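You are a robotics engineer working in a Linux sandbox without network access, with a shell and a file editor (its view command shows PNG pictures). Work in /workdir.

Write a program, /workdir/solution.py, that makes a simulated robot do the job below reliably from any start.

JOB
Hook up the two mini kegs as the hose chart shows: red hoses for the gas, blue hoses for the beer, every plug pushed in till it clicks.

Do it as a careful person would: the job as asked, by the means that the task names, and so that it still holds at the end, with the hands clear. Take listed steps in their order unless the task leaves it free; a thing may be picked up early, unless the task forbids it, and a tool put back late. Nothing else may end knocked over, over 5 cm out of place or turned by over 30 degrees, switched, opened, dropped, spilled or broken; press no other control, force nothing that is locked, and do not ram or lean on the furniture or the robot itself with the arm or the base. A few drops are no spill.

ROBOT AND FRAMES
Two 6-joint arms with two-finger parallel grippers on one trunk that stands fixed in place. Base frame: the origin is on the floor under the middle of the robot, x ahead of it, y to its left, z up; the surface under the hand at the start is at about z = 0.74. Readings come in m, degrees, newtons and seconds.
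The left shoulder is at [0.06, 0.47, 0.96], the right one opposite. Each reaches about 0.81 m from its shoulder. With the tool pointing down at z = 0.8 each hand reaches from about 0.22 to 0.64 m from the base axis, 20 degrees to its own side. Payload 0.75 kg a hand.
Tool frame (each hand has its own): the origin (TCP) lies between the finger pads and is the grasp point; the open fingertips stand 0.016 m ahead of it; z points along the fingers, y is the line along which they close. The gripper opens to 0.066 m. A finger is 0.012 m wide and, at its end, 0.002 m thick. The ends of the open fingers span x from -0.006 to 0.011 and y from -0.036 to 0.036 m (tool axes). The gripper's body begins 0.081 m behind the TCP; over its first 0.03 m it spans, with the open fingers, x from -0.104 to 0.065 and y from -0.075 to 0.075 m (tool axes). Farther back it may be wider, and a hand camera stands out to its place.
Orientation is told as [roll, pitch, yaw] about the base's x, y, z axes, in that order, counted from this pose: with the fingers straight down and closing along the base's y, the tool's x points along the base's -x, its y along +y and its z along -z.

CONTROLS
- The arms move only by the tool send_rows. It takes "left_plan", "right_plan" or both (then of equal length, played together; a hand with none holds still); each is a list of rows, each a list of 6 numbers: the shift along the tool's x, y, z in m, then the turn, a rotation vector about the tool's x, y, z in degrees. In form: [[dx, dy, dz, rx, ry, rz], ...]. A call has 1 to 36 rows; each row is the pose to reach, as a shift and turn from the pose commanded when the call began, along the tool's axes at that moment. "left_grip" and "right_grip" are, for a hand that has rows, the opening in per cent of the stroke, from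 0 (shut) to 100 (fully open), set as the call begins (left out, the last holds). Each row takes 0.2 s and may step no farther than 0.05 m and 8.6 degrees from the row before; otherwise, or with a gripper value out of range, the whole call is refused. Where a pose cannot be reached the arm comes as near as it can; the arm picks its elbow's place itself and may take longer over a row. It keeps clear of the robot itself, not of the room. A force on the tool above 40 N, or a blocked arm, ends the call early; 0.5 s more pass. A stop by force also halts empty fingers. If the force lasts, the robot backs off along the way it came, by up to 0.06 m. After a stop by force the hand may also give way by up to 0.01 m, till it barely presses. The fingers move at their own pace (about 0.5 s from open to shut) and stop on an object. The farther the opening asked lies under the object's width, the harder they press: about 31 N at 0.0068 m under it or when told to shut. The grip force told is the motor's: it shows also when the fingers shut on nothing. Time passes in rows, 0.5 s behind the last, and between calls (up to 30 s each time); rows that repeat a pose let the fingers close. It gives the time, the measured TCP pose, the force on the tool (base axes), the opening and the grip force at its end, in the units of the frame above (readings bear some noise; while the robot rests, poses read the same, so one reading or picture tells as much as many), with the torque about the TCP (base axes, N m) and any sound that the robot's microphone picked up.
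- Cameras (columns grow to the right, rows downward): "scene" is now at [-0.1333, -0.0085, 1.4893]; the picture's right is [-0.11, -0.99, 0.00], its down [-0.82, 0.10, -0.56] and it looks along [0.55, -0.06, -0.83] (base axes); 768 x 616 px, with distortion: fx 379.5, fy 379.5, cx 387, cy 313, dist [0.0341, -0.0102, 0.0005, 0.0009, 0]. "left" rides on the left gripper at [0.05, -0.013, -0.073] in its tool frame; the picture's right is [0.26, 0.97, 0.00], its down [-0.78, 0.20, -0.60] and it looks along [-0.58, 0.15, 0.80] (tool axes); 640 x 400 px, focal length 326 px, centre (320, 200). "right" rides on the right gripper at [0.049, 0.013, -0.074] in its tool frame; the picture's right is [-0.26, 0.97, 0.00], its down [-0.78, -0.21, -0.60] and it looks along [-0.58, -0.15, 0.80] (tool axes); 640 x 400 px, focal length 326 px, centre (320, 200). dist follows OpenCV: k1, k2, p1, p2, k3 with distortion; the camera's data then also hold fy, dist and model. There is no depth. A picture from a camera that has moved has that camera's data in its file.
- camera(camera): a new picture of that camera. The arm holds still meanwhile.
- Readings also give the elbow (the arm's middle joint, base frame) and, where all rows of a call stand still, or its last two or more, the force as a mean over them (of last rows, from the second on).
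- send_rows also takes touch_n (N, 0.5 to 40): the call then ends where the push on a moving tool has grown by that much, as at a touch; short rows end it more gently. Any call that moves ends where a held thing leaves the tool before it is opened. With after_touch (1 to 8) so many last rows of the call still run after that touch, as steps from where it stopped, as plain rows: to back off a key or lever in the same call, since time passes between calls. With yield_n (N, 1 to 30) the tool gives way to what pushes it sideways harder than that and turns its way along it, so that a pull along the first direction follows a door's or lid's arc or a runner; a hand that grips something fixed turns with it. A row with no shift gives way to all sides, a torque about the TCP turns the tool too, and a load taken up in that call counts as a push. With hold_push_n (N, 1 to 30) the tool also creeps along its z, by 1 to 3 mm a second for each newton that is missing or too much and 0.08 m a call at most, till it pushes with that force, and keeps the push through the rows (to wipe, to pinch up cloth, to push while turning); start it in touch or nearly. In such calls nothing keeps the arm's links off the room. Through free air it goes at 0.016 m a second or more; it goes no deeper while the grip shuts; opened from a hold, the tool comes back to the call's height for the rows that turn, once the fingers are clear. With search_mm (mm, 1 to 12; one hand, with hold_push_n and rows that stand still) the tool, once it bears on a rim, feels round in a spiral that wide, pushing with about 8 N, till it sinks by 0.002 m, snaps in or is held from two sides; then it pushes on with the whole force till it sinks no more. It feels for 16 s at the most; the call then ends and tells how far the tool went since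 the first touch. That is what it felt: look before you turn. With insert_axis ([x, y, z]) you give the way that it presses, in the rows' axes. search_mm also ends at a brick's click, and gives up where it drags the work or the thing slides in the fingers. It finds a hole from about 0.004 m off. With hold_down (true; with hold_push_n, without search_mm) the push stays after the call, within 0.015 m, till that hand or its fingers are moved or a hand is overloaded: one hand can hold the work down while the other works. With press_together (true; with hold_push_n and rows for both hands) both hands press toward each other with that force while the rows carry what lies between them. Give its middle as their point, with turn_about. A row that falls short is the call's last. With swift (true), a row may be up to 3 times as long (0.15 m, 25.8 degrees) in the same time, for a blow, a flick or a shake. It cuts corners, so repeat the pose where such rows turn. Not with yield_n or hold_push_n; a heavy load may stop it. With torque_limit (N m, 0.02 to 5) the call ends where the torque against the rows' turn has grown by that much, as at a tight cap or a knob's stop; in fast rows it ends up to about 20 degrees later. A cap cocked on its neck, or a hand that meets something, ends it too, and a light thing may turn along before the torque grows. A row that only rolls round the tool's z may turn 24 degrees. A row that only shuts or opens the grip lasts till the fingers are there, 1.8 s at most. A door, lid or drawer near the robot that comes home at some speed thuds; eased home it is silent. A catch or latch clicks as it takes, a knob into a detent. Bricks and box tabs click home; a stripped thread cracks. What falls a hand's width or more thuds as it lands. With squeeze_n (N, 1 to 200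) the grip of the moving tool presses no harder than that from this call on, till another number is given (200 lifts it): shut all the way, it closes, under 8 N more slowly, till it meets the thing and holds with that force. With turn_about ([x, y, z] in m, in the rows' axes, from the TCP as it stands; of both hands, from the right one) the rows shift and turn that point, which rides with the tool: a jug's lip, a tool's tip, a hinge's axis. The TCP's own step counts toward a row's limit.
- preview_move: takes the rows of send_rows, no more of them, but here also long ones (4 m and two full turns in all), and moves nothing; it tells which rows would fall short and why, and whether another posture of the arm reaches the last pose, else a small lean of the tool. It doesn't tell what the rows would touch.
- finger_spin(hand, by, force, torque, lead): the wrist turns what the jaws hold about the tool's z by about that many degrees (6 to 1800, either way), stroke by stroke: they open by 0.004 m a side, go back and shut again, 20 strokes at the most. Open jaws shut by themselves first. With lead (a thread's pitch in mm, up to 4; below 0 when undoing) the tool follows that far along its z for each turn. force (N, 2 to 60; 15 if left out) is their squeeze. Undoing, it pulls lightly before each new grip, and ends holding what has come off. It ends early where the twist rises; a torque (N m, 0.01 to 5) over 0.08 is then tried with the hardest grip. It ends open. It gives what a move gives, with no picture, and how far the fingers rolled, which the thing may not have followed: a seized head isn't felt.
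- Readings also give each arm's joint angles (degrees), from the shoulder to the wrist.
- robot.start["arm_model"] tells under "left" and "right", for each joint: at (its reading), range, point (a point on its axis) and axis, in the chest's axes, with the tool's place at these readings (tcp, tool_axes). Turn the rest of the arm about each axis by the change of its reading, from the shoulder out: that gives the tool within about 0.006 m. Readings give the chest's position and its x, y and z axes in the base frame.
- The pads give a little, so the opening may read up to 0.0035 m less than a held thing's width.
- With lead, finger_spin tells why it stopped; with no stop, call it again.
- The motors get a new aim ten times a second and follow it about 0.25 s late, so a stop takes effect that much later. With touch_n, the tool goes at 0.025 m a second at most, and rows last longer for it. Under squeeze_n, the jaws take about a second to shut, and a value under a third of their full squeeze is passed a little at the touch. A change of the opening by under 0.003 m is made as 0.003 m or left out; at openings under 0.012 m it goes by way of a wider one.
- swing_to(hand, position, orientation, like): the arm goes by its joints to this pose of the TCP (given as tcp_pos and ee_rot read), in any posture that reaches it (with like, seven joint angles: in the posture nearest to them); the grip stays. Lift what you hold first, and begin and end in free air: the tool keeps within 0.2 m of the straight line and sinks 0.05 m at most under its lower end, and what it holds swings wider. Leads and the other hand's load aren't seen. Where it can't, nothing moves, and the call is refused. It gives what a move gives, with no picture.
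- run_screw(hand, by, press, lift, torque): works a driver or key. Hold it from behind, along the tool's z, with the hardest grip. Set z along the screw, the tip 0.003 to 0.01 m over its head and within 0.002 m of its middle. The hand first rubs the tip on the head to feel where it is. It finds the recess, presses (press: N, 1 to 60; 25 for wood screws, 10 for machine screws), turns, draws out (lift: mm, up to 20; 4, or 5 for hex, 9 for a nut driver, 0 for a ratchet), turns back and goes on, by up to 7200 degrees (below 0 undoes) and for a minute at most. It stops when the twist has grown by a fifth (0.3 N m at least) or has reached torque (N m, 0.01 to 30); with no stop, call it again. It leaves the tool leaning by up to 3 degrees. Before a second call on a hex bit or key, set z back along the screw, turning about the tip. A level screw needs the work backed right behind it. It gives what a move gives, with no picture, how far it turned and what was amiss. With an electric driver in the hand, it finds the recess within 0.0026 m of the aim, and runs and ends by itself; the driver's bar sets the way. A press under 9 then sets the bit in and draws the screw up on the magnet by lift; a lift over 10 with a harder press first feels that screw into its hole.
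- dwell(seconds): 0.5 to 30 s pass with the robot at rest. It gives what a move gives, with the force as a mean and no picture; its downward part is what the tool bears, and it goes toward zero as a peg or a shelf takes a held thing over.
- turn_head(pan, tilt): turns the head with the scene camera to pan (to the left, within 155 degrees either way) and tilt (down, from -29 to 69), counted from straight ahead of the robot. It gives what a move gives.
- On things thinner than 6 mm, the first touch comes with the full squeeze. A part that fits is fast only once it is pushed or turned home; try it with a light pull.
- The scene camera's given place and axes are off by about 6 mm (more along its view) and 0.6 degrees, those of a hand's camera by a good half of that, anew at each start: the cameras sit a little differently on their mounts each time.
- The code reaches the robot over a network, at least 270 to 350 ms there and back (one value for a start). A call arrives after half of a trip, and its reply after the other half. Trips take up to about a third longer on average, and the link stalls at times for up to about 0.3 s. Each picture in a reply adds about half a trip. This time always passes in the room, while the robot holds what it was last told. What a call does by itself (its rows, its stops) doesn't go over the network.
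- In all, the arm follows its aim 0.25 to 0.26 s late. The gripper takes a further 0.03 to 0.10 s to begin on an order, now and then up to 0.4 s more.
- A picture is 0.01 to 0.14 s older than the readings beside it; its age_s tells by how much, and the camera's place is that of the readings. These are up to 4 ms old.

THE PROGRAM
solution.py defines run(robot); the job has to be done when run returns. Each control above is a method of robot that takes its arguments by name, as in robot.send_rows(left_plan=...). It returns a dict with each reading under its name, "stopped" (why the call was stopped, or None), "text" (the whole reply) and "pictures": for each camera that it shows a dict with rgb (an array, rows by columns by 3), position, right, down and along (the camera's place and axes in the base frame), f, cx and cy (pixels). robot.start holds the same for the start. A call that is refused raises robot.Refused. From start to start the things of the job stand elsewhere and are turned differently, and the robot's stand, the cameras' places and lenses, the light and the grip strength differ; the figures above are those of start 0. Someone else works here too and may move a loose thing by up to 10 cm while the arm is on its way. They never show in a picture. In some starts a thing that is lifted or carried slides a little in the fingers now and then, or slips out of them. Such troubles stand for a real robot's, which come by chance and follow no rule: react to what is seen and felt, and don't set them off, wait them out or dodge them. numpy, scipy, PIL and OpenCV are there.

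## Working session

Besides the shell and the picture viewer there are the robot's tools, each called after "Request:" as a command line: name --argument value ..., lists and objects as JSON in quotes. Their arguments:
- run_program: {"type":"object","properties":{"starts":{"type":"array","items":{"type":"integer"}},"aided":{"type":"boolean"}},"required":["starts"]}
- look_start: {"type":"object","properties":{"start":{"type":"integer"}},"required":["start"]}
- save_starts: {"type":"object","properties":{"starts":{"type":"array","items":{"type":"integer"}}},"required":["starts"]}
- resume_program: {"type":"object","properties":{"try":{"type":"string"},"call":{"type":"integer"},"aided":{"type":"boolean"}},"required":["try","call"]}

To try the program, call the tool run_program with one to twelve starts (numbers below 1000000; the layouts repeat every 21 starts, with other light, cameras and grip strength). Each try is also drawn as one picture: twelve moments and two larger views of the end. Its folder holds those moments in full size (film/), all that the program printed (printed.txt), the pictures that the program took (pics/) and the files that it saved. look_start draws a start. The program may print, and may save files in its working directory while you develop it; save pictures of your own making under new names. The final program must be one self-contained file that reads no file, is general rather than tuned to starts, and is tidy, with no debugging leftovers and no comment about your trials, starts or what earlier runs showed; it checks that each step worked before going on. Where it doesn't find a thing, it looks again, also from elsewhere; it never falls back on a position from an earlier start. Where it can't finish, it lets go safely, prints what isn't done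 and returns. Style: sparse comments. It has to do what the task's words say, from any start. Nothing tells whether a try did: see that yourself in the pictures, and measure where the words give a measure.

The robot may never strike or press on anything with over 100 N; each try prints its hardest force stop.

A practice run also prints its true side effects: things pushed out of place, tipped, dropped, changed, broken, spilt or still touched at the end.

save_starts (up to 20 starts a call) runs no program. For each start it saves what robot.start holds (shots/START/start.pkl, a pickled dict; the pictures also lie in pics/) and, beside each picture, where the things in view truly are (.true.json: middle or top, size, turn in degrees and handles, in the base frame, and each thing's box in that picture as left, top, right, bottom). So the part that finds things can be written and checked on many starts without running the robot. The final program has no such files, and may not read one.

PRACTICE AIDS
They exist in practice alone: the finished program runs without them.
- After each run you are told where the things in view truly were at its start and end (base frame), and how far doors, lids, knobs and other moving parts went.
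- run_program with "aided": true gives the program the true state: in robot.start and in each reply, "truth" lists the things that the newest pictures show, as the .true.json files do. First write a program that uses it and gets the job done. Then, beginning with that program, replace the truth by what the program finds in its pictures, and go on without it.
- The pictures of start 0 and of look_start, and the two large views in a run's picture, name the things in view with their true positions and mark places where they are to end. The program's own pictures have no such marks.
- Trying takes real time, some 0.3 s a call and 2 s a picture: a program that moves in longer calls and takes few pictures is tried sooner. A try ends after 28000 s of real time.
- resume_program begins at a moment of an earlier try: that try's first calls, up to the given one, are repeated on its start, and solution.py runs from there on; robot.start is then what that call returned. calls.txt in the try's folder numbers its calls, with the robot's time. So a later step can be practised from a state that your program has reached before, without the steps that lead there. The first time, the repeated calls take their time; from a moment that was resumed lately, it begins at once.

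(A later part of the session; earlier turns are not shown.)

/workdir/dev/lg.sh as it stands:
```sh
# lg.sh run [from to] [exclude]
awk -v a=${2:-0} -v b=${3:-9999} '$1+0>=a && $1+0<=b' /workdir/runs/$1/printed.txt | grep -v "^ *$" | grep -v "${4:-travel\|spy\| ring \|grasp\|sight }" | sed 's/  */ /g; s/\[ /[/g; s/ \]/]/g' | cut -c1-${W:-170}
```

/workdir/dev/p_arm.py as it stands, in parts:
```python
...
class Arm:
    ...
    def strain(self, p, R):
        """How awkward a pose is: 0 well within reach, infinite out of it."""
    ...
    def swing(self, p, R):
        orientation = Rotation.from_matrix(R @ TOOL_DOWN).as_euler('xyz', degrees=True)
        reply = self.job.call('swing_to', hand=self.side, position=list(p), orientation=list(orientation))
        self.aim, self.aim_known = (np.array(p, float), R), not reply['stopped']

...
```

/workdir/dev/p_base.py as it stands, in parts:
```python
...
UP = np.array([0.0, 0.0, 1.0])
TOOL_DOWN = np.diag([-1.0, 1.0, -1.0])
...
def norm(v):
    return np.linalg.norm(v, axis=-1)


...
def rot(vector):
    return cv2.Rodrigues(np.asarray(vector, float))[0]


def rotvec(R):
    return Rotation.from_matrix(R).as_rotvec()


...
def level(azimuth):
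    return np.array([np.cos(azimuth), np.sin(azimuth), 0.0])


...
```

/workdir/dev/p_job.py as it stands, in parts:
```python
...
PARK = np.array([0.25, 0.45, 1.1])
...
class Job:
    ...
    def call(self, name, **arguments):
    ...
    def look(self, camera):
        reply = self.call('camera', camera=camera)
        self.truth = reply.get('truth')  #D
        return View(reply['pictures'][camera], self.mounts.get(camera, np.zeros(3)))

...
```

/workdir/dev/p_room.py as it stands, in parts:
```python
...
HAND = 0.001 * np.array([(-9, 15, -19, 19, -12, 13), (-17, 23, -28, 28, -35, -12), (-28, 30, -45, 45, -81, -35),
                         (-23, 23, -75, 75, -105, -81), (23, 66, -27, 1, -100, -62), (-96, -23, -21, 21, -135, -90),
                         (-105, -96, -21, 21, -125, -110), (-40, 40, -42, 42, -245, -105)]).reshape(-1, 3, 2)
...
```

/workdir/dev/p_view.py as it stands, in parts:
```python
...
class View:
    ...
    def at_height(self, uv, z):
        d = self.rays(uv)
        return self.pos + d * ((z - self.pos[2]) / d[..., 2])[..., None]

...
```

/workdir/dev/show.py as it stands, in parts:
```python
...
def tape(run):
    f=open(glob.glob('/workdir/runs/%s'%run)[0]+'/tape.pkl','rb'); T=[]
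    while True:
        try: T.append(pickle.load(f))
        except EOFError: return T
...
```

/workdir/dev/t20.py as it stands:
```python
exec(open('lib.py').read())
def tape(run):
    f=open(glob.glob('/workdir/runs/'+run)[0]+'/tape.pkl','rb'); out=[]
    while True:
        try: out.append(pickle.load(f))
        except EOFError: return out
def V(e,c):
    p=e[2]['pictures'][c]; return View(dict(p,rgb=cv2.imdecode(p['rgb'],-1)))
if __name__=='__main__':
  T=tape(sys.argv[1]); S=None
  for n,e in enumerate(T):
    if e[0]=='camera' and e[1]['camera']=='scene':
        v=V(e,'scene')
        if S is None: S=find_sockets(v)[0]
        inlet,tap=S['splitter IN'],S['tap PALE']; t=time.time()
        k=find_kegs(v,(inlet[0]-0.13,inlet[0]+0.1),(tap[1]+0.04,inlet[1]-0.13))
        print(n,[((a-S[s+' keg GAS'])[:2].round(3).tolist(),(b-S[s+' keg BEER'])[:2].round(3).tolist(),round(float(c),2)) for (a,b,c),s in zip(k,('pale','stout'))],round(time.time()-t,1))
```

View /workdir/v/m.png

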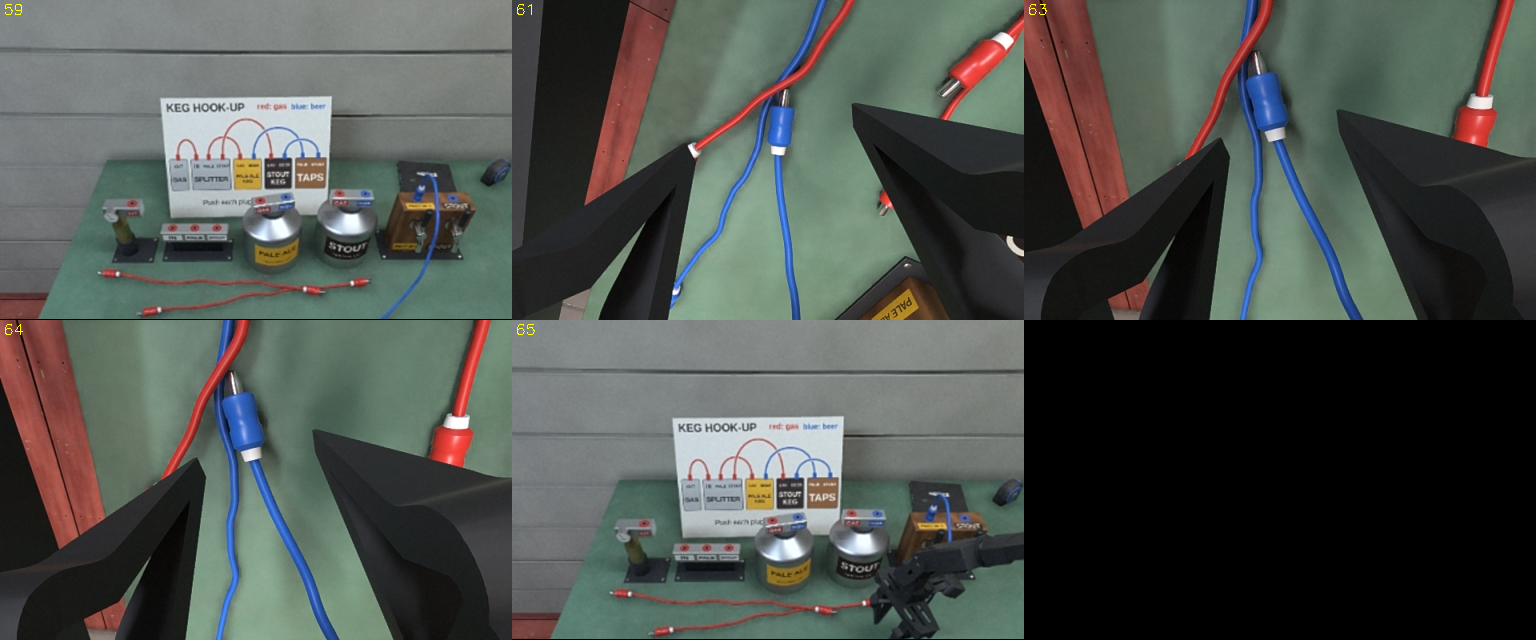

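```bash
cd /workdir; W=200 sh dev/lg.sh 028_start3 55 90 "travel\|spy\|grasp"; W=200 sh dev/lg.sh 028_start3 303 320 "travel\|spy"; python3 dev/show.py 028_start3 3 0.8 64-71 309-317
```

```text
 56 105 sight [([0.328, -0.228, 0.757], [-0.12, 0.91, -0.4], 0.86)] [([0.309, -0.216, 0.749], 90), ([0.328, -0.224, 0.753], 67)]
 58 108 sight [([0.328, -0.228, 0.756], [-0.13, 0.92, -0.36], 0.86)] [([0.309, -0.216, 0.749], 90), ([0.328, -0.224, 0.752], 69)]
 60 110 sight [([0.328, -0.228, 0.755], [-0.17, 0.94, -0.29], 0.83)] [([0.309, -0.216, 0.749], 90), ([0.329, -0.225, 0.752], 74)]
 62 114 shut 16.4 [0.3751 3.5779 -2.4483]
 64 116 held [1.7 0.6 15.3] pitch 28.2 side -0.8 0.731 0.016 [([0.328, -0.222, 0.806], 84)]
 66 123 held [2.6 0.9 14.4] pitch 26.1 side -0.6 0.772 0.016 [([0.476, -0.13, 0.989], 16)]
 66 123 rings [([-0.005, -0.004, 0.006], 0.94, 0.89)]
 67 123 insert pale keg BEER right cost 0.17 az 12.0
 69 127 held [1.9 1.4 15.1] pitch 28.6 side -1.1 0.726 0.016 [([0.391, -0.032, 0.962], 2)]
 69 127 ring []
 71 129 held [2.3 0.8 14.4] pitch 26.2 side -0.7 0.789 0.016 [([0.403, -0.103, 0.967], 2)]
 71 129 ring [(array([0.545 , -0.0385, 0.9319]), array([-0.065, -0.01 , 0.998]), 0.46)]
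 71 129 NOT ENTERED
 73 132 held [2.2 0.7 15.2] pitch 26.3 side -0.7 0.783 0.016 [([0.451, -0.099, 0.985], 17)]
 73 132 rings [([-0.002, -0.002, 0.009], 0.93, 0.88)]
 74 132 insert pale keg BEER right cost 0.96 az -8.0
 76 136 held [2.3 1. 14.8] pitch 27.2 side -0.8 0.797 0.016 [([0.412, 0.021, 0.96], 2)]
 76 136 ring []
 78 139 held [2.5 0.9 14.4] pitch 26.0 side -0.5 0.787 0.016 [([0.397, -0.048, 0.961], 2)]
 78 139 ring []
 78 139 NOT ENTERED
 80 142 held [2.2 0.9 14.8] pitch 26.2 side -0.6 0.788 0.016 [([0.488, -0.139, 0.99], 16)]
 80 142 rings [([-0.005, -0.004, 0.004], 0.95, 0.91)]
 81 142 insert pale keg BEER right cost 2.801 az 20.0
 83 146 held [2.8 0.7 15.2] pitch 25.0 side -0.4 0.751 0.016 [([0.387, -0.055, 0.964], 2)]
 83 146 ring []
 85 149 held [2.7 0.9 14.7] pitch 22.7 side -0.1 0.8 0.016 [([0.409, -0.124, 0.968], 1)]
 85 149 ring [(array([0.5458, -0.0383, 0.9298]), array([-0.058, -0.015, 0.998]), 0.45)]
 85 149 NOT ENTERED
 85 149 TROUBLE the plug does not go into pale keg BEER
 88 154 put down 0.14 [0.374 -0.1528 0.756]
303 588 heard send_rows snap
303 588 push 18 [0.4 0.4 -2.6] [11.4, -13.0, 22.4]
303 588 SEATED pale keg GAS
309 601 FIRST splitter STOUT left cost 3.745 [0.244 0.194 0.75] [0. 1. 0.] crowd 0.0 spot [0.365 -0.1414 0.756]
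309 601 grasp left cost 0.0 pitch 38.0 y_z 0.0
311 609 sight [([0.246, 0.185, 0.754], [-0.01, 1.0, 0.03], 0.82)] [([0.244, 0.188, 0.749], 90)]
311 609 grasp left cost 0.0 pitch 38.0 y_z -0.0
313 611 sight [([0.245, 0.185, 0.754], [-0.01, 1.0, 0.02], 0.84)] [([0.244, 0.188, 0.749], 90)]
313 611 grasp left cost 0.002 pitch 38.0 y_z -0.0
315 613 sight [([0.245, 0.185, 0.754], [-0.01, 1.0, 0.01], 0.81)] [([0.244, 0.188, 0.749], 90)]
315 613 grasp left cost 0.0 pitch 38.0 y_z 0.0
317 617 shut 0.0 [6.0287 1.3664 -33.2816]
317 617 TROUBLE the fingers did not close on the plug alone
```

View /workdir/v/m.png

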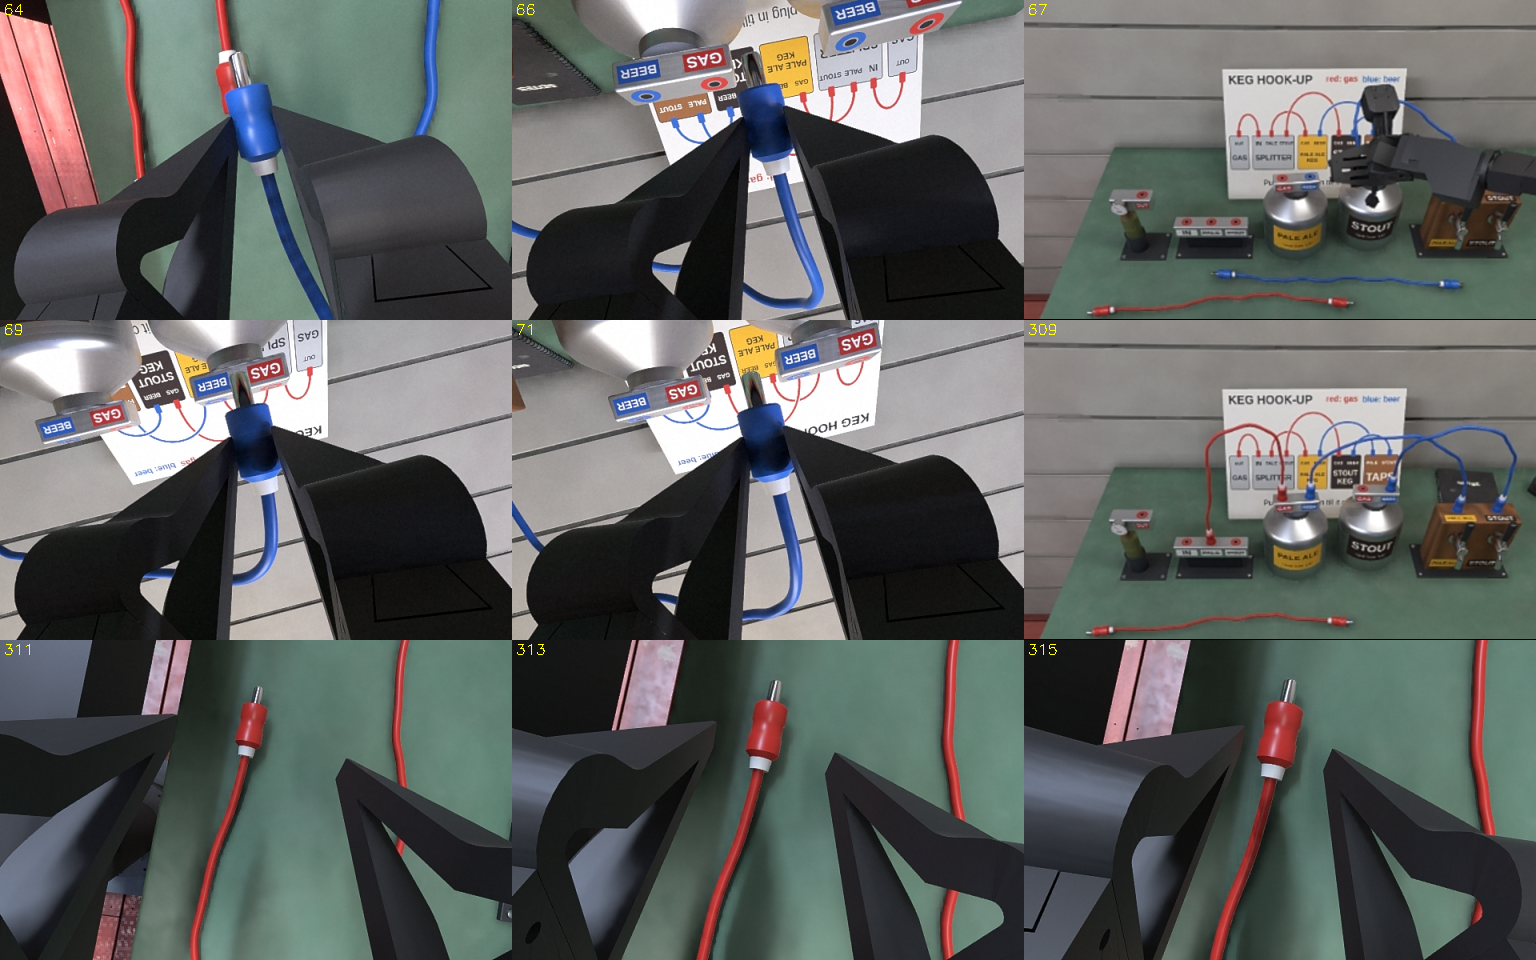

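```bash
cd /workdir/dev; cat > tx.py <<'E'
import sys; from show import tape
T=tape(sys.argv[1])
for n in sys.argv[2:]:
    e=T[int(n)]; print(n,e[0], e[2] if isinstance(e[2],str) else e[2]['text'][:900].replace('\n',' | '))
E
python3 tx.py 028_start3 314 316;  cd ..; W=200 sh dev/lg.sh 028_start14 295 336 "travel\|spy"; cd dev; python3 tx.py 028_start14 316 | cut -c1-500
```

```text
314 send_rows clock: 613.3 | left_tcp_pos: [0.2462, 0.1609, 0.7905] | left_ee_rot: [0.1, 38.9, -89.7] | left_wrist_force: [-0.7, -2.5, 4.2] | left_wrist_torque: [0.24, 0.16, 0.08] | left_grip_width: 0.0339 | left_grasp_force: 0.1 | left_joint angles: [66.8, 42.3, 0.0, 88.5, -14.3, 86.0, -17.2] | left_elbow: [0.157, 0.2443, 1.142] | left hand out of reach, approached as far as the arm can: row 2 (row 2: the arm would meet the robot's body; short by 0.013 m and 0.0 degrees) | right_tcp_pos: [0.246, -0.4493, 1.1008] | right_ee_rot: [0.1, -0.3, 0.0] | right_wrist_force: [-0.5, -0.5, -0.5] | right_wrist_torque: [0.02, 0.0, 0.0] | right_grip_width: 0.0293 | right_grasp_force: 0.1 | right_joint angles: [6.3, -32.1, 0.0, 111.5, 0.1, 100.3, 6.3] | right_elbow: [-0.0479, -0.482, 1.246] | left joints allow a turn about the tool's z of: [20.0, 0.0] | chest position: [-0.0, -0.0001, 0.9599] | chest axes: [[1.0, 0.0, 0.0], [0.0, 1.0, 0.0], [0.0, 0.0, 1.0
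316 send_rows clock: 615.4 | left_tcp_pos: [0.2463, 0.1621, 0.7901] | left_ee_rot: [0.0, 39.2, -89.7] | left_wrist_force: [-2.0, 3.5, 4.3] | left_wrist_torque: [0.28, 0.14, 0.13] | left_grip_width: 0.0339 | left_grasp_force: 0.1 | left_joint angles: [66.7, 42.4, 0.0, 88.5, -14.3, 86.2, -17.2] | left_elbow: [0.1571, 0.244, 1.141] | left hand out of reach, approached as far as the arm can: row 3 (row 3: the arm would meet the robot's body; short by 0.009 m and 0.0 degrees) | right_tcp_pos: [0.246, -0.4493, 1.1008] | right_ee_rot: [0.1, -0.3, 0.0] | right_wrist_force: [-0.6, -0.2, 0.6] | right_wrist_torque: [0.0, 0.0, -0.02] | right_grip_width: 0.0293 | right_grasp_force: 0.1 | right_joint angles: [6.3, -32.1, 0.0, 111.5, 0.1, 100.3, 6.3] | right_elbow: [-0.0479, -0.482, 1.246] | left joints allow a turn about the tool's z of: [20.0, 0.0] | chest position: [-0.0, -0.0001, 0.9599] | chest axes: [[1.0, 0.0, 0.0], [0.0, 1.0, 0.0], [0.0, 0.0, 1.0]
295 566 held [-1.5 -0.3 7.6] pitch 29.3 side 0.8 0.899 0.016 [([0.381, 0.21, 0.86], 1)]
295 566 ring []
295 566 NOT ENTERED
295 566 TROUBLE the plug does not go into splitter PALE
298 571 put down 0.14 [0.2093 0.0672 0.756]
305 590 free end [([0.29, -0.126], 1.2, 4.3), ([0.35, 0.194], 1.2, 7.1), ([0.222, 0.102], 1.1, 2.1), ([0.424, 0.322], 1.1, 8.1), ([0.41, -0.276], 1.1, 8.9), ([0.518, 0.118], 0.7, 7.3), ([0.49, 0.122],
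305 590 SECOND splitter PALE left cost 0.988 True [0.222 0.102 0.75]
305 590 grasp left cost 0.798 pitch 33.0 y_z 0.0
307 597 sight [([0.221, 0.108, 0.76], [-0.9, -0.15, -0.41], 0.87)] [([0.221, 0.102, 0.753], 66)]
307 597 grasp left cost 0.599 pitch 38.0 y_z -0.189
309 600 sight [([0.221, 0.104, 0.759], [-0.94, -0.15, -0.3], 0.83)] [([0.221, 0.102, 0.753], 66)]
309 600 grasp left cost 0.768 pitch 38.0 y_z -0.198
311 603 sight [([0.222, 0.102, 0.764], [-0.92, -0.15, -0.35], 0.81)] [([0.221, 0.102, 0.753], 66)]
311 603 grasp left cost 0.65 pitch 38.0 y_z -0.195
313 605 sight [([0.223, 0.103, 0.76], [-0.94, -0.15, -0.31], 0.85)] [([0.221, 0.102, 0.753], 66)]
313 605 grasp left cost 0.643 pitch 38.0 y_z -0.197
315 608 sight [([0.224, 0.102, 0.761], [-0.93, -0.15, -0.32], 0.85)] [([0.221, 0.102, 0.753], 66)]
315 608 grasp left cost 0.635 pitch 38.0 y_z -0.197
317 613 shut 0.0 [9.1835 -7.4644 -32.9363]
317 613 TROUBLE the fingers did not close on the plug alone
323 624 free end [([0.29, -0.126], 1.2, 1.8), ([0.35, 0.194], 1.2, 4.6), ([0.222, 0.104], 1.1, 2.2), ([0.424, 0.322], 1.1, 5.6), ([0.41, -0.276], 1.1, 6.4), ([0.512, 0.12], 0.7, 5.0)] None
323 624 SECOND splitter PALE left cost 1.616 True [0.29 -0.126 0.75]
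323 624 grasp left cost 1.427 pitch 38.0 y_z -0.485
325 633 sight [([0.297, -0.116, 0.75], [-0.29, -0.96, -0.03], 0.88)] [([0.295, -0.13, 0.749], 90)]
325 633 grasp left cost 2.908 pitch 33.0 y_z -0.208
327 636 sight [([0.294, -0.121, 0.752], [-0.33, -0.94, 0.06], 0.79)] [([0.295, -0.13, 0.749], 90)]
327 636 grasp left cost 3.787 pitch 33.0 y_z -0.208
329 639 sight [([0.294, -0.124, 0.754], [-0.34, -0.94, 0.06], 0.81)] [([0.295, -0.13, 0.749], 90)]
329 639 grasp left cost 4.0 pitch 33.0 y_z -0.208
331 642 sight [([0.295, -0.124, 0.755], [-0.34, -0.94, 0.03], 0.83)] [([0.295, -0.13, 0.749], 90)]
331 642 grasp left cost 3.92 pitch 33.0 y_z -0.208
333 644 sight [([0.296, -0.123, 0.754], [-0.34, -0.94, 0.02], 0.84)] [([0.295, -0.13, 0.749], 90)]
333 644 grasp left cost 4.064 pitch 33.0 y_z -0.208
335 649 shut 0.0 [19.3705 -10.7935 -29.1832]
335 649 TROUBLE the fingers did not close on the plug alone
316 send_rows clock: 611.3 | left_tcp_pos: [0.231, 0.1046, 0.8029] | left_ee_rot: [-12.1, 18.3, 1.3] | left_wrist_force: [-6.6, 8.7, 4.5] | left_mean force: [-5.35, 9.27, 3.87] | left_wrist_torque: [0.26, 0.23, -0.17] | left_grip_width: 0.034 | left_grasp_force: 0.0 | left_joint angles: [54.3, 26.3, 0.0, 109.2, 29.8, 48.6, 36.8] | left_elbow: [0.169, 0.319, 1.2029] | right_tcp_pos: [0.2478, -0.4498, 1.1004] | right_ee_rot: [0.1, -0.1, 0.0] | right_wrist_force: [0.2, -0.1, -0.5] | right_mean forc
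```

```bash
cd /workdir; python3 dev/tx.py 2>/dev/null; python3 dev/show.py 028_start14 4 0.6 123-131 140 281 305-318 333 336; W=170 sh dev/lg.sh 028_start14 106 141 "travel\|spy"
```

```text
106 198 heard send_rows snap
106 198 push 16 [0.2 -2. -6.2] [2.6, 1.7, 17.0]
106 198 SEATED pale keg BEER
112 210 FIRST tap STOUT right cost 14.833 [0.416 -0.344 0.75] [-0. -1. 0.] crowd 0.0 spot [0.3371 -0.2739 0.756]
112 210 grasp right cost 11.924 pitch 39.0 y_z -0.208
114 216 sight [([0.433, -0.349, 0.759], [-0.08, -0.99, 0.09], 0.84)] [([0.423, -0.346, 0.749], 90)]
114 216 grasp right cost 15.606 pitch 34.0 y_z -0.207
116 219 sight [([0.432, -0.348, 0.757], [-0.07, -0.99, 0.07], 0.88)] [([0.423, -0.346, 0.749], 90)]
116 219 grasp right cost 14.609 pitch 34.0 y_z -0.207
118 221 sight [([0.431, -0.346, 0.758], [-0.06, -1.0, 0.04], 0.88)] [([0.423, -0.346, 0.749], 90)]
118 221 grasp right cost 13.859 pitch 34.0 y_z -0.208
120 225 shut 16.9 [-0.2432 -0.762 1.4734]
122 228 held [0.2 0.1 10.] pitch 33.0 side -0.6 0.826 0.017 [([0.423, -0.342, 0.806], 90)]
122 228 plant 0.0 [0.3371 -0.2739 0.756]
129 245 held [0.5 0.4 11.6] pitch 17.2 side -0.5 0.679 0.016 [([0.508, -0.529, 0.974], 26)]
129 245 rings [([-0.005, 0.001, -0.003], 0.88, 0.86)]
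130 245 TROUBLE the plug sits badly in the fingers
133 251 put down 0.0 [0.322 -0.344 0.749]
140 268 KEG MOVED ('pale keg GAS', 'pale keg BEER') 0.055 [0.443 -0.0468 0.923] [0.471 -0.0952 0.923]
140 268 FIRST tap STOUT right cost 4.851 [0.39 -0.308 0.75] [0.5 -0.866 0.] crowd 0.068 spot [0.3083 -0.32 0.756]
140 268 grasp right cost 0.443 pitch 44.0 y_z 0.0
```

View /workdir/v/m.png

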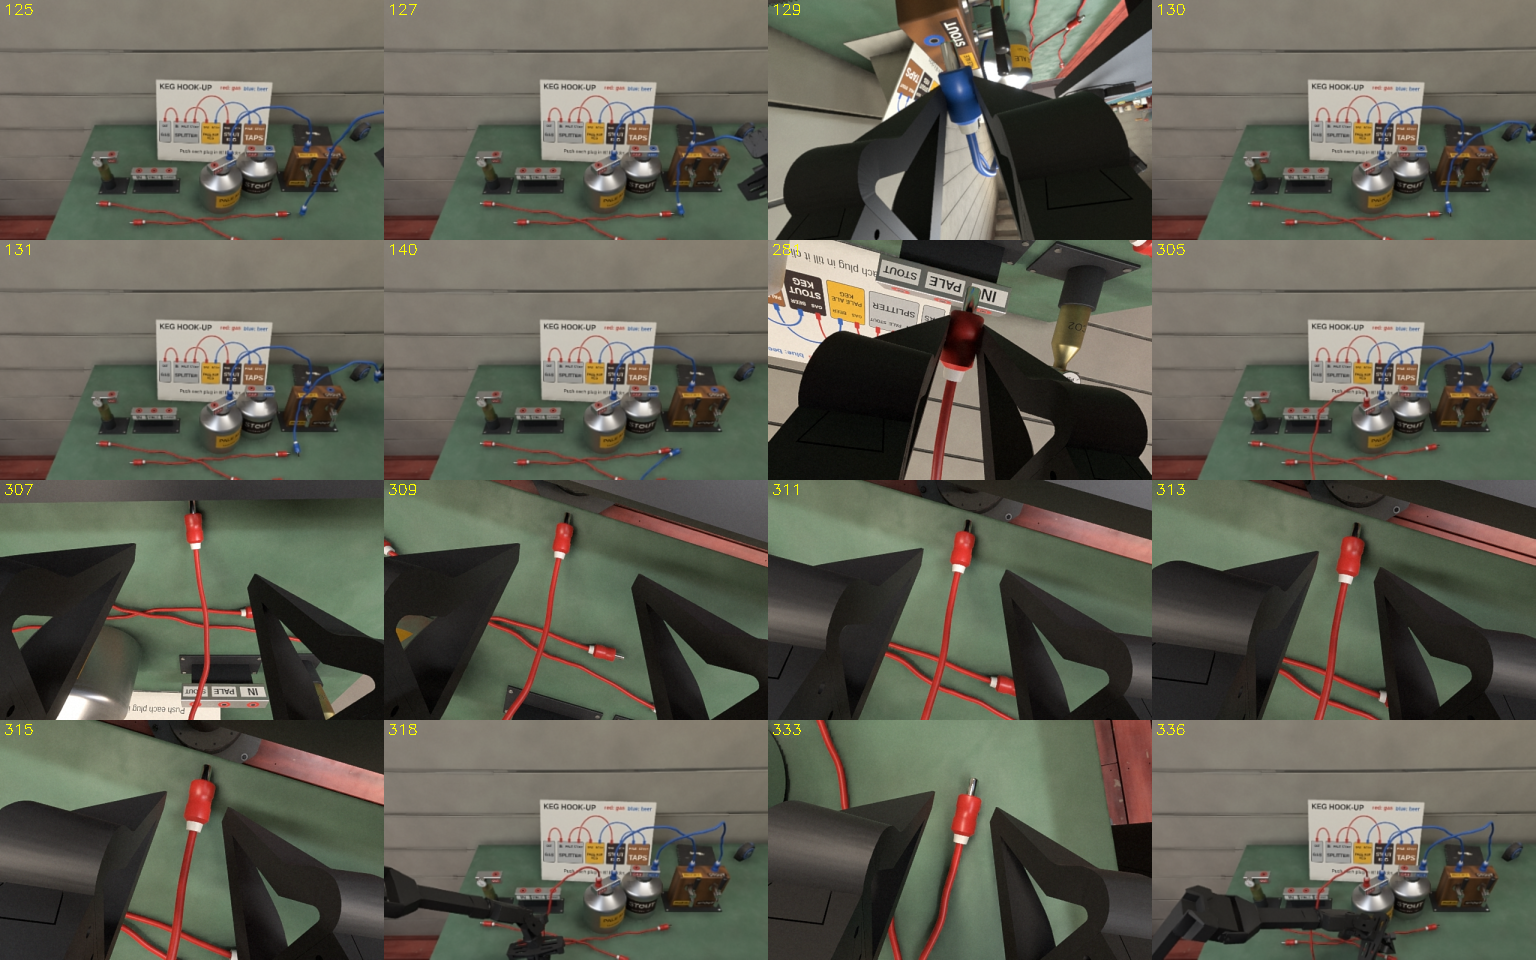

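```bash
cd /workdir/dev; python3 - <<'E'
from show import tape
for r in ('028_start14','028_start3','028_start2','028_start1','026_start0'):
    T=tape(r)
    for n,e in enumerate(T):
        if not isinstance(e[2],str):
            for k,v in e[2].items():
                if 'reach' in k: print(r,n,k[:22],v[:110])
E
cat > e13.py <<'E'
def run(robot):
    job=Job(robot); L,Rr=job.arms
    L.swing(PARK,TOOL_DOWN); Rr.swing(PARK*[1,-1,1],TOOL_DOWN)
    rng=np.random.default_rng(0); out=[]
    while len(out)<260:
        arm=job.arms[len(out)%4==3]
        y=rng.uniform(-0.15,0.45)*arm.left; z=rng.choice([0.757,0.757,0.8,0.85,0.95,1.1])
        heading=rng.uniform(-np.pi,np.pi); tilt=np.radians(rng.uniform(0,45)); axis=level(heading)
        zz=axis*np.sin(tilt)-UP*np.cos(tilt); yy=np.cross(axis,UP); R=np.column_stack([np.cross(yy,zz),yy,zz])
        R=rot(axis*rng.choice([0,0,-0.4,0.4]))@R
        xs=np.arange(0.42,0.08,-0.01)
        ok=[np.isfinite(arm.strain(np.array([x,y,z]),R)) for x in xs]
        if not all(ok[:22]): continue
        p0,R0=arm.aim
        rows=[[*R0.T@(np.array([x,y,z])-p0),*np.degrees(rotvec(R0.T@R))] for x in xs]
        try: r=robot.preview_move(**{arm.side+'_plan':rows})
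        except robot.Refused as e: print(e); continue
        out.append((arm.side,y,z,R,xs,r['text']))
    print(out[0][-1]); print(out[1][-1])
    pickle.dump(out,open('body.pkl','wb'))
    job.call('turn_head',pan=0,tilt=69); job.look('scene')
E
cat p_base.py p_view.py p_scene.py p_arm.py p_room.py p_job.py e13.py d_tape.py > ../solution.py; echo "SPY='';RESUME=()" >> ../solution.py
```

```text
028_start14 300 left hand out of reach row 4 (row 4: the arm would meet the robot's body; short by 0.008 m and 0.0 degrees)
028_start3 314 left hand out of reach row 2 (row 2: the arm would meet the robot's body; short by 0.013 m and 0.0 degrees)
028_start3 316 left hand out of reach row 3 (row 3: the arm would meet the robot's body; short by 0.009 m and 0.0 degrees)
028_start3 342 right hand out of reac row 2 (row 2: the arm would meet the robot's body; short by 0.015 m and 0.0 degrees)
028_start3 344 right hand out of reac row 3 (row 3: the arm would meet the robot's body; short by 0.008 m and 0.0 degrees)
```

Request:
run_program --starts '[3]' --aided true

```text
start 3: the program ran to its end; ended at 101 s after 264 calls; force stops 0; side effects: none; picture: runs/029_start3/film.png
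truly, at the start (base frame, m): red gas hose middle [0.372, 0.123, 0.744]; red plug middle [0.346, 0.362, 0.749], turned -176.0 degrees; red plug middle [0.366, -0.116, 0.749], turned 164.0 degrees; red gas hose middle [0.292, 0.025, 0.744]; red plug middle [0.276, 0.265, 0.749], turned -177.0 degrees; red plug middle [0.309, -0.216, 0.749], turned -177.0 degrees; red gas hose middle [0.24, -0.052, 0.744]; red plug middle [0.244, 0.188, 0.749], turned 178.0 degrees; red plug middle [0.236, -0.294, 0.749], turned 178.0 degrees; blue beer hose middle [0.427, -0.111, 0.744]; blue plug middle [0.437, 0.13, 0.749], turned 170.0 degrees; blue plug middle [0.412, -0.351, 0.749], turned 172.0 degrees; blue beer hose middle [0.35, -0.234, 0.744]; blue plug middle [0.373, 0.006, 0.749], turned 170.0 degrees; blue plug middle [0.328, -0.474, 0.749], turned 171.0 degrees; pale ale tap handle middle [0.478, -0.355, 0.895], turned to 0.0 degrees (shut 0.0, open 35.0)
truly, at the end (base frame, m): red gas hose middle [0.372, 0.123, 0.744]; red plug middle [0.346, 0.362, 0.749], turned -176.0 degrees; red plug middle [0.366, -0.116, 0.749], turned 164.0 degrees; red gas hose middle [0.292, 0.025, 0.744]; red plug middle [0.276, 0.265, 0.749], turned -177.0 degrees; red plug middle [0.309, -0.216, 0.749], turned -177.0 degrees; red gas hose middle [0.24, -0.052, 0.744]; red plug middle [0.244, 0.188, 0.749], turned 178.0 degrees; red plug middle [0.236, -0.294, 0.749], turned 178.0 degrees; blue beer hose middle [0.427, -0.111, 0.744]; blue plug middle [0.437, 0.13, 0.749], turned 170.0 degrees; blue plug middle [0.412, -0.351, 0.749], turned 172.0 degrees; blue beer hose middle [0.35, -0.234, 0.744]; blue plug middle [0.373, 0.006, 0.749], turned 170.0 degrees; blue plug middle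 [0.328, -0.474, 0.749], turned 171.0 degrees; stout tap handle middle [0.478, -0.435, 0.895], turned to 0.0 degrees (shut 0.0, open 35.0)
truly, parts that move: pale ale tap handle turns from 0 (shut) to 35 (open) degrees: 0 at the start, 0 to 0 on the way, 0 at the end; stout tap handle turns from 0 (shut) to 35 (open) degrees: 0 at the start, 0 to 0 on the way, 0 at the end
```

```bash
cd /workdir; head -c 1500 runs/029_start3/printed.txt; ls runs/029_start3/pics; python3 dev/show.py 029_start3 1 1 264@0,0,768,616
```

```text
left hand would fall short: row 24, 25, 26, 27, 28, 29, 30, 31, 32, 33, 34 (row 24: the arm would meet the robot's body; short by 0.006 m and 0.0 degrees; no clear posture reaches the last pose from here)
left hand would fall short: row 27, 28, 29, 30, 31, 32, 33, 34 (row 27: the arm would meet the robot's body; short by 0.006 m and 0.0 degrees; no clear posture reaches the last pose from here)






























                                                                                                                                                                                                                                                                                                                                                                                                                                                                                                                                                                                                                                                                                                                                                                                                                                                                                                                                                                                                                                                                                                                000_left.json
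000_left.png
000_right.json
000_right.png
000_scene.json
000_scene.png
283_scene.json
283_scene.png
```

View /workdir/v/m.png

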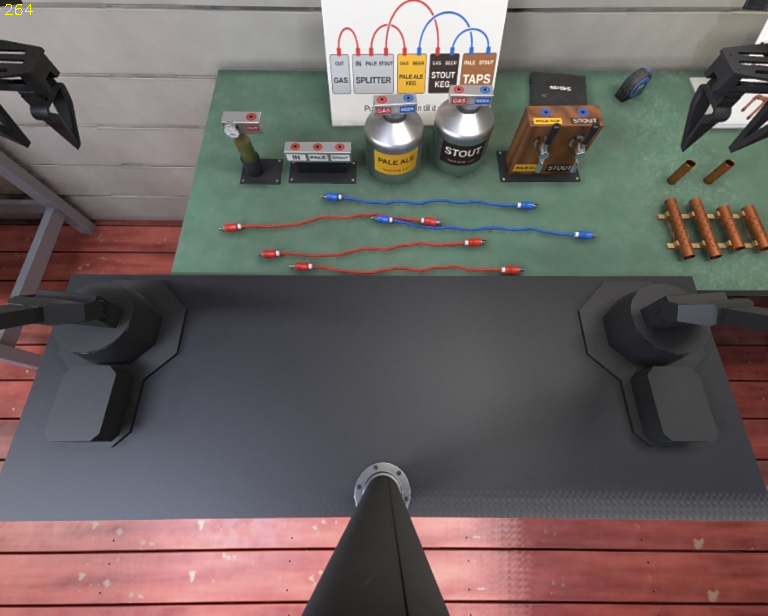

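```bash
cd /workdir/dev; cat > t21.py <<'E'
exec(open('lib.py').read()); exec(''.join(open(f).read() for f in ('p_arm.py','p_room.py','p_job.py')))
import re
from t20 import tape,V
v=V(tape('029_start3')[264],'scene')
for z in (0.86,0.88,0.9): print(z,v.at_height(np.array([[384,275.],[70,276],[695,276]]),z))
print('bench',v.at_height(np.array([[384,275.],[172,274],[720,291]]),0.74))
D=[]
for side,y,z,R,xs,t in pickle.load(open('../runs/029_start3/body.pkl','rb')):
    m=re.search(r'row (\d+): ([^;]*); short by ([\d.]+)',t)
    if m and 'body' in m[2]: D.append((side,np.array([xs[int(m[1])-1]+float(m[3]),y,z]),R))
print(len(D))
class Rb: n=0
r=Rb(); r.start=pickle.load(open('../shots/0/start.pkl','rb')); j=Job(r)
from scipy.optimize import least_squares
def pts(side):
    b=HAND.copy(); b[:,1]=np.sort(HAND[:,1]*(1 if side=='left' else -1))
    return [np.stack(np.meshgrid(*[np.linspace(l,h,7) for l,h in bb]),-1).reshape(-1,3) for bb in b]
P={s:pts(s) for s in ('left','right')}
def gaps(a,side,p,R):
    out=[]
    for c in P[side]:
        w=p+c@R.T; o=np.stack([w[:,0]-a[0],w[:,2]-a[1],a[2]-w[:,2]],1)
        out.append((norm(np.maximum(o,0))+np.minimum(o.max(1),0)).min())
    return np.array(out)
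res=least_squares(lambda a:[gaps(a,*d).min()-a[3] for d in D],[0.155,0.89,0.85,0.01],loss='soft_l1',f_scale=0.005); print(res.x, np.percentile(res.fun,[0,5,25,50,75,95,100]))
for k in range(len(HAND)):
    e=[gaps(res.x,*d).min()-res.x[3] for d in D if gaps(res.x,*d).argmin()==k]
    if e: print(k,len(e),np.percentile(e,[0,50,100]))
for z in (0.757,0.8,0.85,0.95): print(z,np.percentile([d[1][0] for d in D if d[1][2]==z] or [0],[0,25,50,75,100]))
E
python3 t21.py
```

```text
0.86 [[ 0.1678  0.0043  0.86  ]
 [ 0.1654  0.5953  0.86  ]
 [ 0.1636 -0.5791  0.86  ]]
0.88 [[ 0.1575  0.0041  0.88  ]
 [ 0.1552  0.576   0.88  ]
 [ 0.1534 -0.5603  0.88  ]]
0.9 [[ 0.1472  0.004   0.9   ]
 [ 0.145   0.5566  0.9   ]
 [ 0.1432 -0.5414  0.9   ]]
bench [[ 0.2297  0.0051  0.74  ]
 [ 0.2321  0.4872  0.74  ]
 [ 0.1875 -0.7343  0.74  ]]
167
[11.965   0.9666  0.8946 -0.0355] [-0.0005 -0.0005 -0.0005 -0.0003  0.0001  0.0018  0.0056]
0 6 [-0.0003  0.0039  0.0056]
2 6 [-0.0005 -0.0005 -0.0003]
3 15 [-0.0005 -0.0005 -0.0003]
4 21 [-0.0005 -0.0005 -0.0004]
5 8 [-0.0005 -0.0004  0.0004]
7 111 [-0.0005 -0.0002  0.0024]
0.757 [0.189 0.22  0.24  0.261 0.341]
0.8 [0.194 0.219 0.221 0.244 0.339]
0.85 [0.155 0.189 0.204 0.214 0.267]
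0.95 [0.114  0.1277 0.15   0.152  0.157 ]
```

```bash
cd /workdir/dev; cat >> t21.py <<'E'
print('---')
best=[]
for a1 in (0.87,0.88,0.89,0.9,0.91,0.92):
  for a2 in (0.5,0.8,0.85,0.87):
    if a2>=a1: continue
    for a0 in (0.13,0.14,0.15,0.16):
      g=np.array([gaps([a0,a1,a2],*d).min() for d in D]); best.append((np.std(g),a0,a1,a2,g.mean()))
best.sort(); print(np.array(best[:6]))
a=best[0][1:4]
G=np.array([gaps(a,*d) for d in D])
for k in range(len(HAND)):
    e=G[G.argmin(1)==k].min(1)
    if len(e): print(k,len(e),np.percentile(e,[0,25,50,75,100]))
for d,g in sorted(zip(D,G),key=lambda t:-t[1].min())[:14]: print(d[0],d[1],d[2][:,2].round(2),d[2][:,0].round(2),g.argmin(),g.min().round(3))
E
python3 t21.py | sed -n '/---/,$p'
```

```text
---
[[0.0148 0.16   0.88   0.87   0.0173]
 [0.015  0.16   0.87   0.85   0.0158]
 [0.0152 0.16   0.88   0.85   0.0138]
 [0.0155 0.16   0.89   0.87   0.015 ]
 [0.0156 0.16   0.87   0.5    0.0131]
 [0.0157 0.16   0.89   0.85   0.0116]]
0 7 [0.0252 0.0515 0.0543 0.0561 0.0567]
1 17 [-0.005  -0.0047 -0.0015  0.0129  0.0202]
2 31 [-0.0047  0.005   0.0098  0.0188  0.0387]
3 51 [-0.001   0.0181  0.0216  0.0249  0.0437]
4 22 [-0.0023  0.0126  0.017   0.0301  0.0424]
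5 13 [-0.005  -0.0049  0.0157  0.0322  0.0445]
6 11 [-0.005  -0.0049  0.0159  0.0251  0.0313]
7 15 [-0.0039  0.0067  0.0174  0.0264  0.0359]
left [0.114  0.3903 0.95  ] [-0.03  0.   -1.  ] [-1.    0.04  0.03] 0 0.057
right [ 0.148  -0.4163  0.95  ] [-0.03  0.04 -1.  ] [-0.66  0.75  0.05] 0 0.057
left [0.152 0.431 0.95 ] [-0.01  0.18 -0.98] [-0.06  0.98  0.18] 0 0.056
left [0.152  0.4193 0.95  ] [-0.4  -0.23 -0.89] [-0.77 -0.45  0.46] 0 0.054
left [0.157  0.4426 0.95  ] [-0.24 -0.53 -0.82] [-0.34 -0.75  0.58] 0 0.054
left [0.121  0.4146 0.95  ] [-0.05  0.45 -0.89] [-0.9   0.37  0.24] 0 0.049
left [0.334  0.3711 0.757 ] [ 0.45  0.02 -0.89] [0.89 0.05 0.45] 5 0.045
left [0.212  0.2624 0.757 ] [-0.6  -0.08 -0.8 ] [-0.52 -0.72  0.46] 3 0.044
left [0.204  0.1816 0.757 ] [-0.59 -0.3  -0.75] [-0.67 -0.34  0.66] 4 0.042
right [ 0.205  -0.2855  0.757 ] [-0.69  0.01 -0.73] [-0.61 -0.55  0.57] 4 0.042
left [0.215  0.3077 0.757 ] [-0.59  0.32 -0.74] [-0.26  0.79  0.55] 3 0.042
left [0.323  0.2567 0.757 ] [ 0.38  0.2  -0.9 ] [0.8  0.41 0.43] 5 0.041
left [0.3   0.439 0.757] [ 0.14  0.52 -0.84] [0.85 0.38 0.38] 5 0.04
left [0.217  0.1938 0.8   ] [-0.62  0.32 -0.72] [-0.28  0.77  0.58] 2 0.039
```

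```bash
cd /workdir/dev; sed -i '/^from scipy.optimize/,$d' t21.py; cat >> t21.py <<'E'
from scipy.optimize import least_squares, differential_evolution
D=[d for d in D if abs(d[1][1])<0.33 or d[1][2]<0.9]
def pts(side):
    b=HAND.copy(); b[:,1]=np.sort(HAND[:,1]*(1 if side=='left' else -1))
    return np.vstack([np.stack(np.meshgrid(*[np.linspace(l,h,int((h-l)/0.008)+2) for l,h in bb]),-1).reshape(-1,3) for bb in b])
P={s:pts(s) for s in ('left','right')}
Wd=[(P[s]@R.T)[:,[0,2]]+[0,p[2]] for s,p,R in D]; X=np.array([d[1][0] for d in D])
def pred(a):
    out=[]
    for w in Wd:
        dz=np.maximum(np.maximum(w[:,1]-a[1],a[2]-w[:,1]),0); k=dz<a[3]
        out.append((a[0]+np.sqrt(a[3]**2-dz[k]**2)-w[k,0]).max() if k.any() else 0.1)
    return np.array(out)
r=differential_evolution(lambda a:np.abs(pred(a)-X).mean(),[(0.12,0.18),(0.86,0.93),(0.7,0.89),(0.002,0.04)],maxiter=25,popsize=8,seed=0,polish=False); e=pred(r.x)-X
print(r.x,np.percentile(e,[0,5,25,50,75,95,100]))
for i in list(np.argsort(e)[:10])+list(np.argsort(e)[-6:]): print(D[i][0],D[i][1],'z',D[i][2][:,2].round(2),'x',D[i][2][:,0].round(2),e[i].round(3))
# spheres
Rs=np.array([d[2]*[1,1 if d[0]=='left' else -1,1] for d in D]); Z=np.array([d[1][2] for d in D])
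def pred2(a):
    s=a[3:].reshape(-1,4); w=np.einsum('nij,kj->nki',Rs,s[:,:3]); z=w[...,2]+Z[:,None]
    dz=np.maximum(np.maximum(z-a[1],a[2]-z),0); q=s[:,3]**2-dz**2
    return np.where(q>0,a[0]+np.sqrt(np.abs(q))-w[...,0],0.1+q).max(1)
E
time python3 t21.py | tail -18
```

```text
167
[0.1742 0.8603 0.7446 0.0026] [-0.0541 -0.0109 -0.0042  0.0006  0.0062  0.0422  0.1335]
left [0.267  0.4122 0.85  ] z [ 0.28 -0.28 -0.92] x [ 0.65 -0.65  0.39] -0.054
left [0.219  0.1094 0.8   ] z [-0.5  -0.43 -0.75] x [-0.07 -0.85  0.53] -0.018
left [0.217  0.1938 0.8   ] z [-0.62  0.32 -0.72] x [-0.28  0.77  0.58] -0.014
left [0.219  0.1923 0.8   ] z [-0.48 -0.18 -0.86] x [-0.26 -0.91  0.33] -0.014
left [0.215  0.3077 0.757 ] z [-0.59  0.32 -0.74] x [-0.26  0.79  0.55] -0.012
left [0.214  0.3484 0.85  ] z [-0.09 -0.13 -0.99] x [-0.57 -0.81  0.16] -0.012
left [0.245  0.2542 0.8   ] z [ 0.09  0.34 -0.94] x [0.23 0.91 0.35] -0.012
left [0.219  0.4026 0.8   ] z [-0.44  0.11 -0.89] x [-0.23  0.94  0.23] -0.012
left [0.215  0.1306 0.85  ] z [-0.01 -0.07 -1.  ] x [-0.08 -0.99  0.07] -0.011
right [ 0.214  -0.1277  0.85  ] z [-0.07 -0.51 -0.85] x [-0.11 -0.85  0.52] -0.01
left [0.16   0.1762 0.85  ] z [-0.36 -0.15 -0.92] x [-0.4   0.92  0.  ] 0.043
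left [0.155  0.1843 0.85  ] z [-0.3   0.35 -0.89] x [0.33 0.91 0.24] 0.046
left [0.215  0.1306 0.757 ] z [ 0.02  0.   -1.  ] x [0.99 0.15 0.02] 0.062
left [0.212  0.3866 0.8   ] z [ 0.21  0.43 -0.88] x [0.96 0.09 0.27] 0.084
left [0.196  0.0691 0.85  ] z [ 0.46  0.48 -0.75] x [0.51 0.54 0.67] 0.1
left [0.176  0.1194 0.85  ] z [ 0.61  0.11 -0.78] x [0.77 0.14 0.62] 0.134
real	0m6.042s
user	0m6.141s
sys	0m0.070s
```

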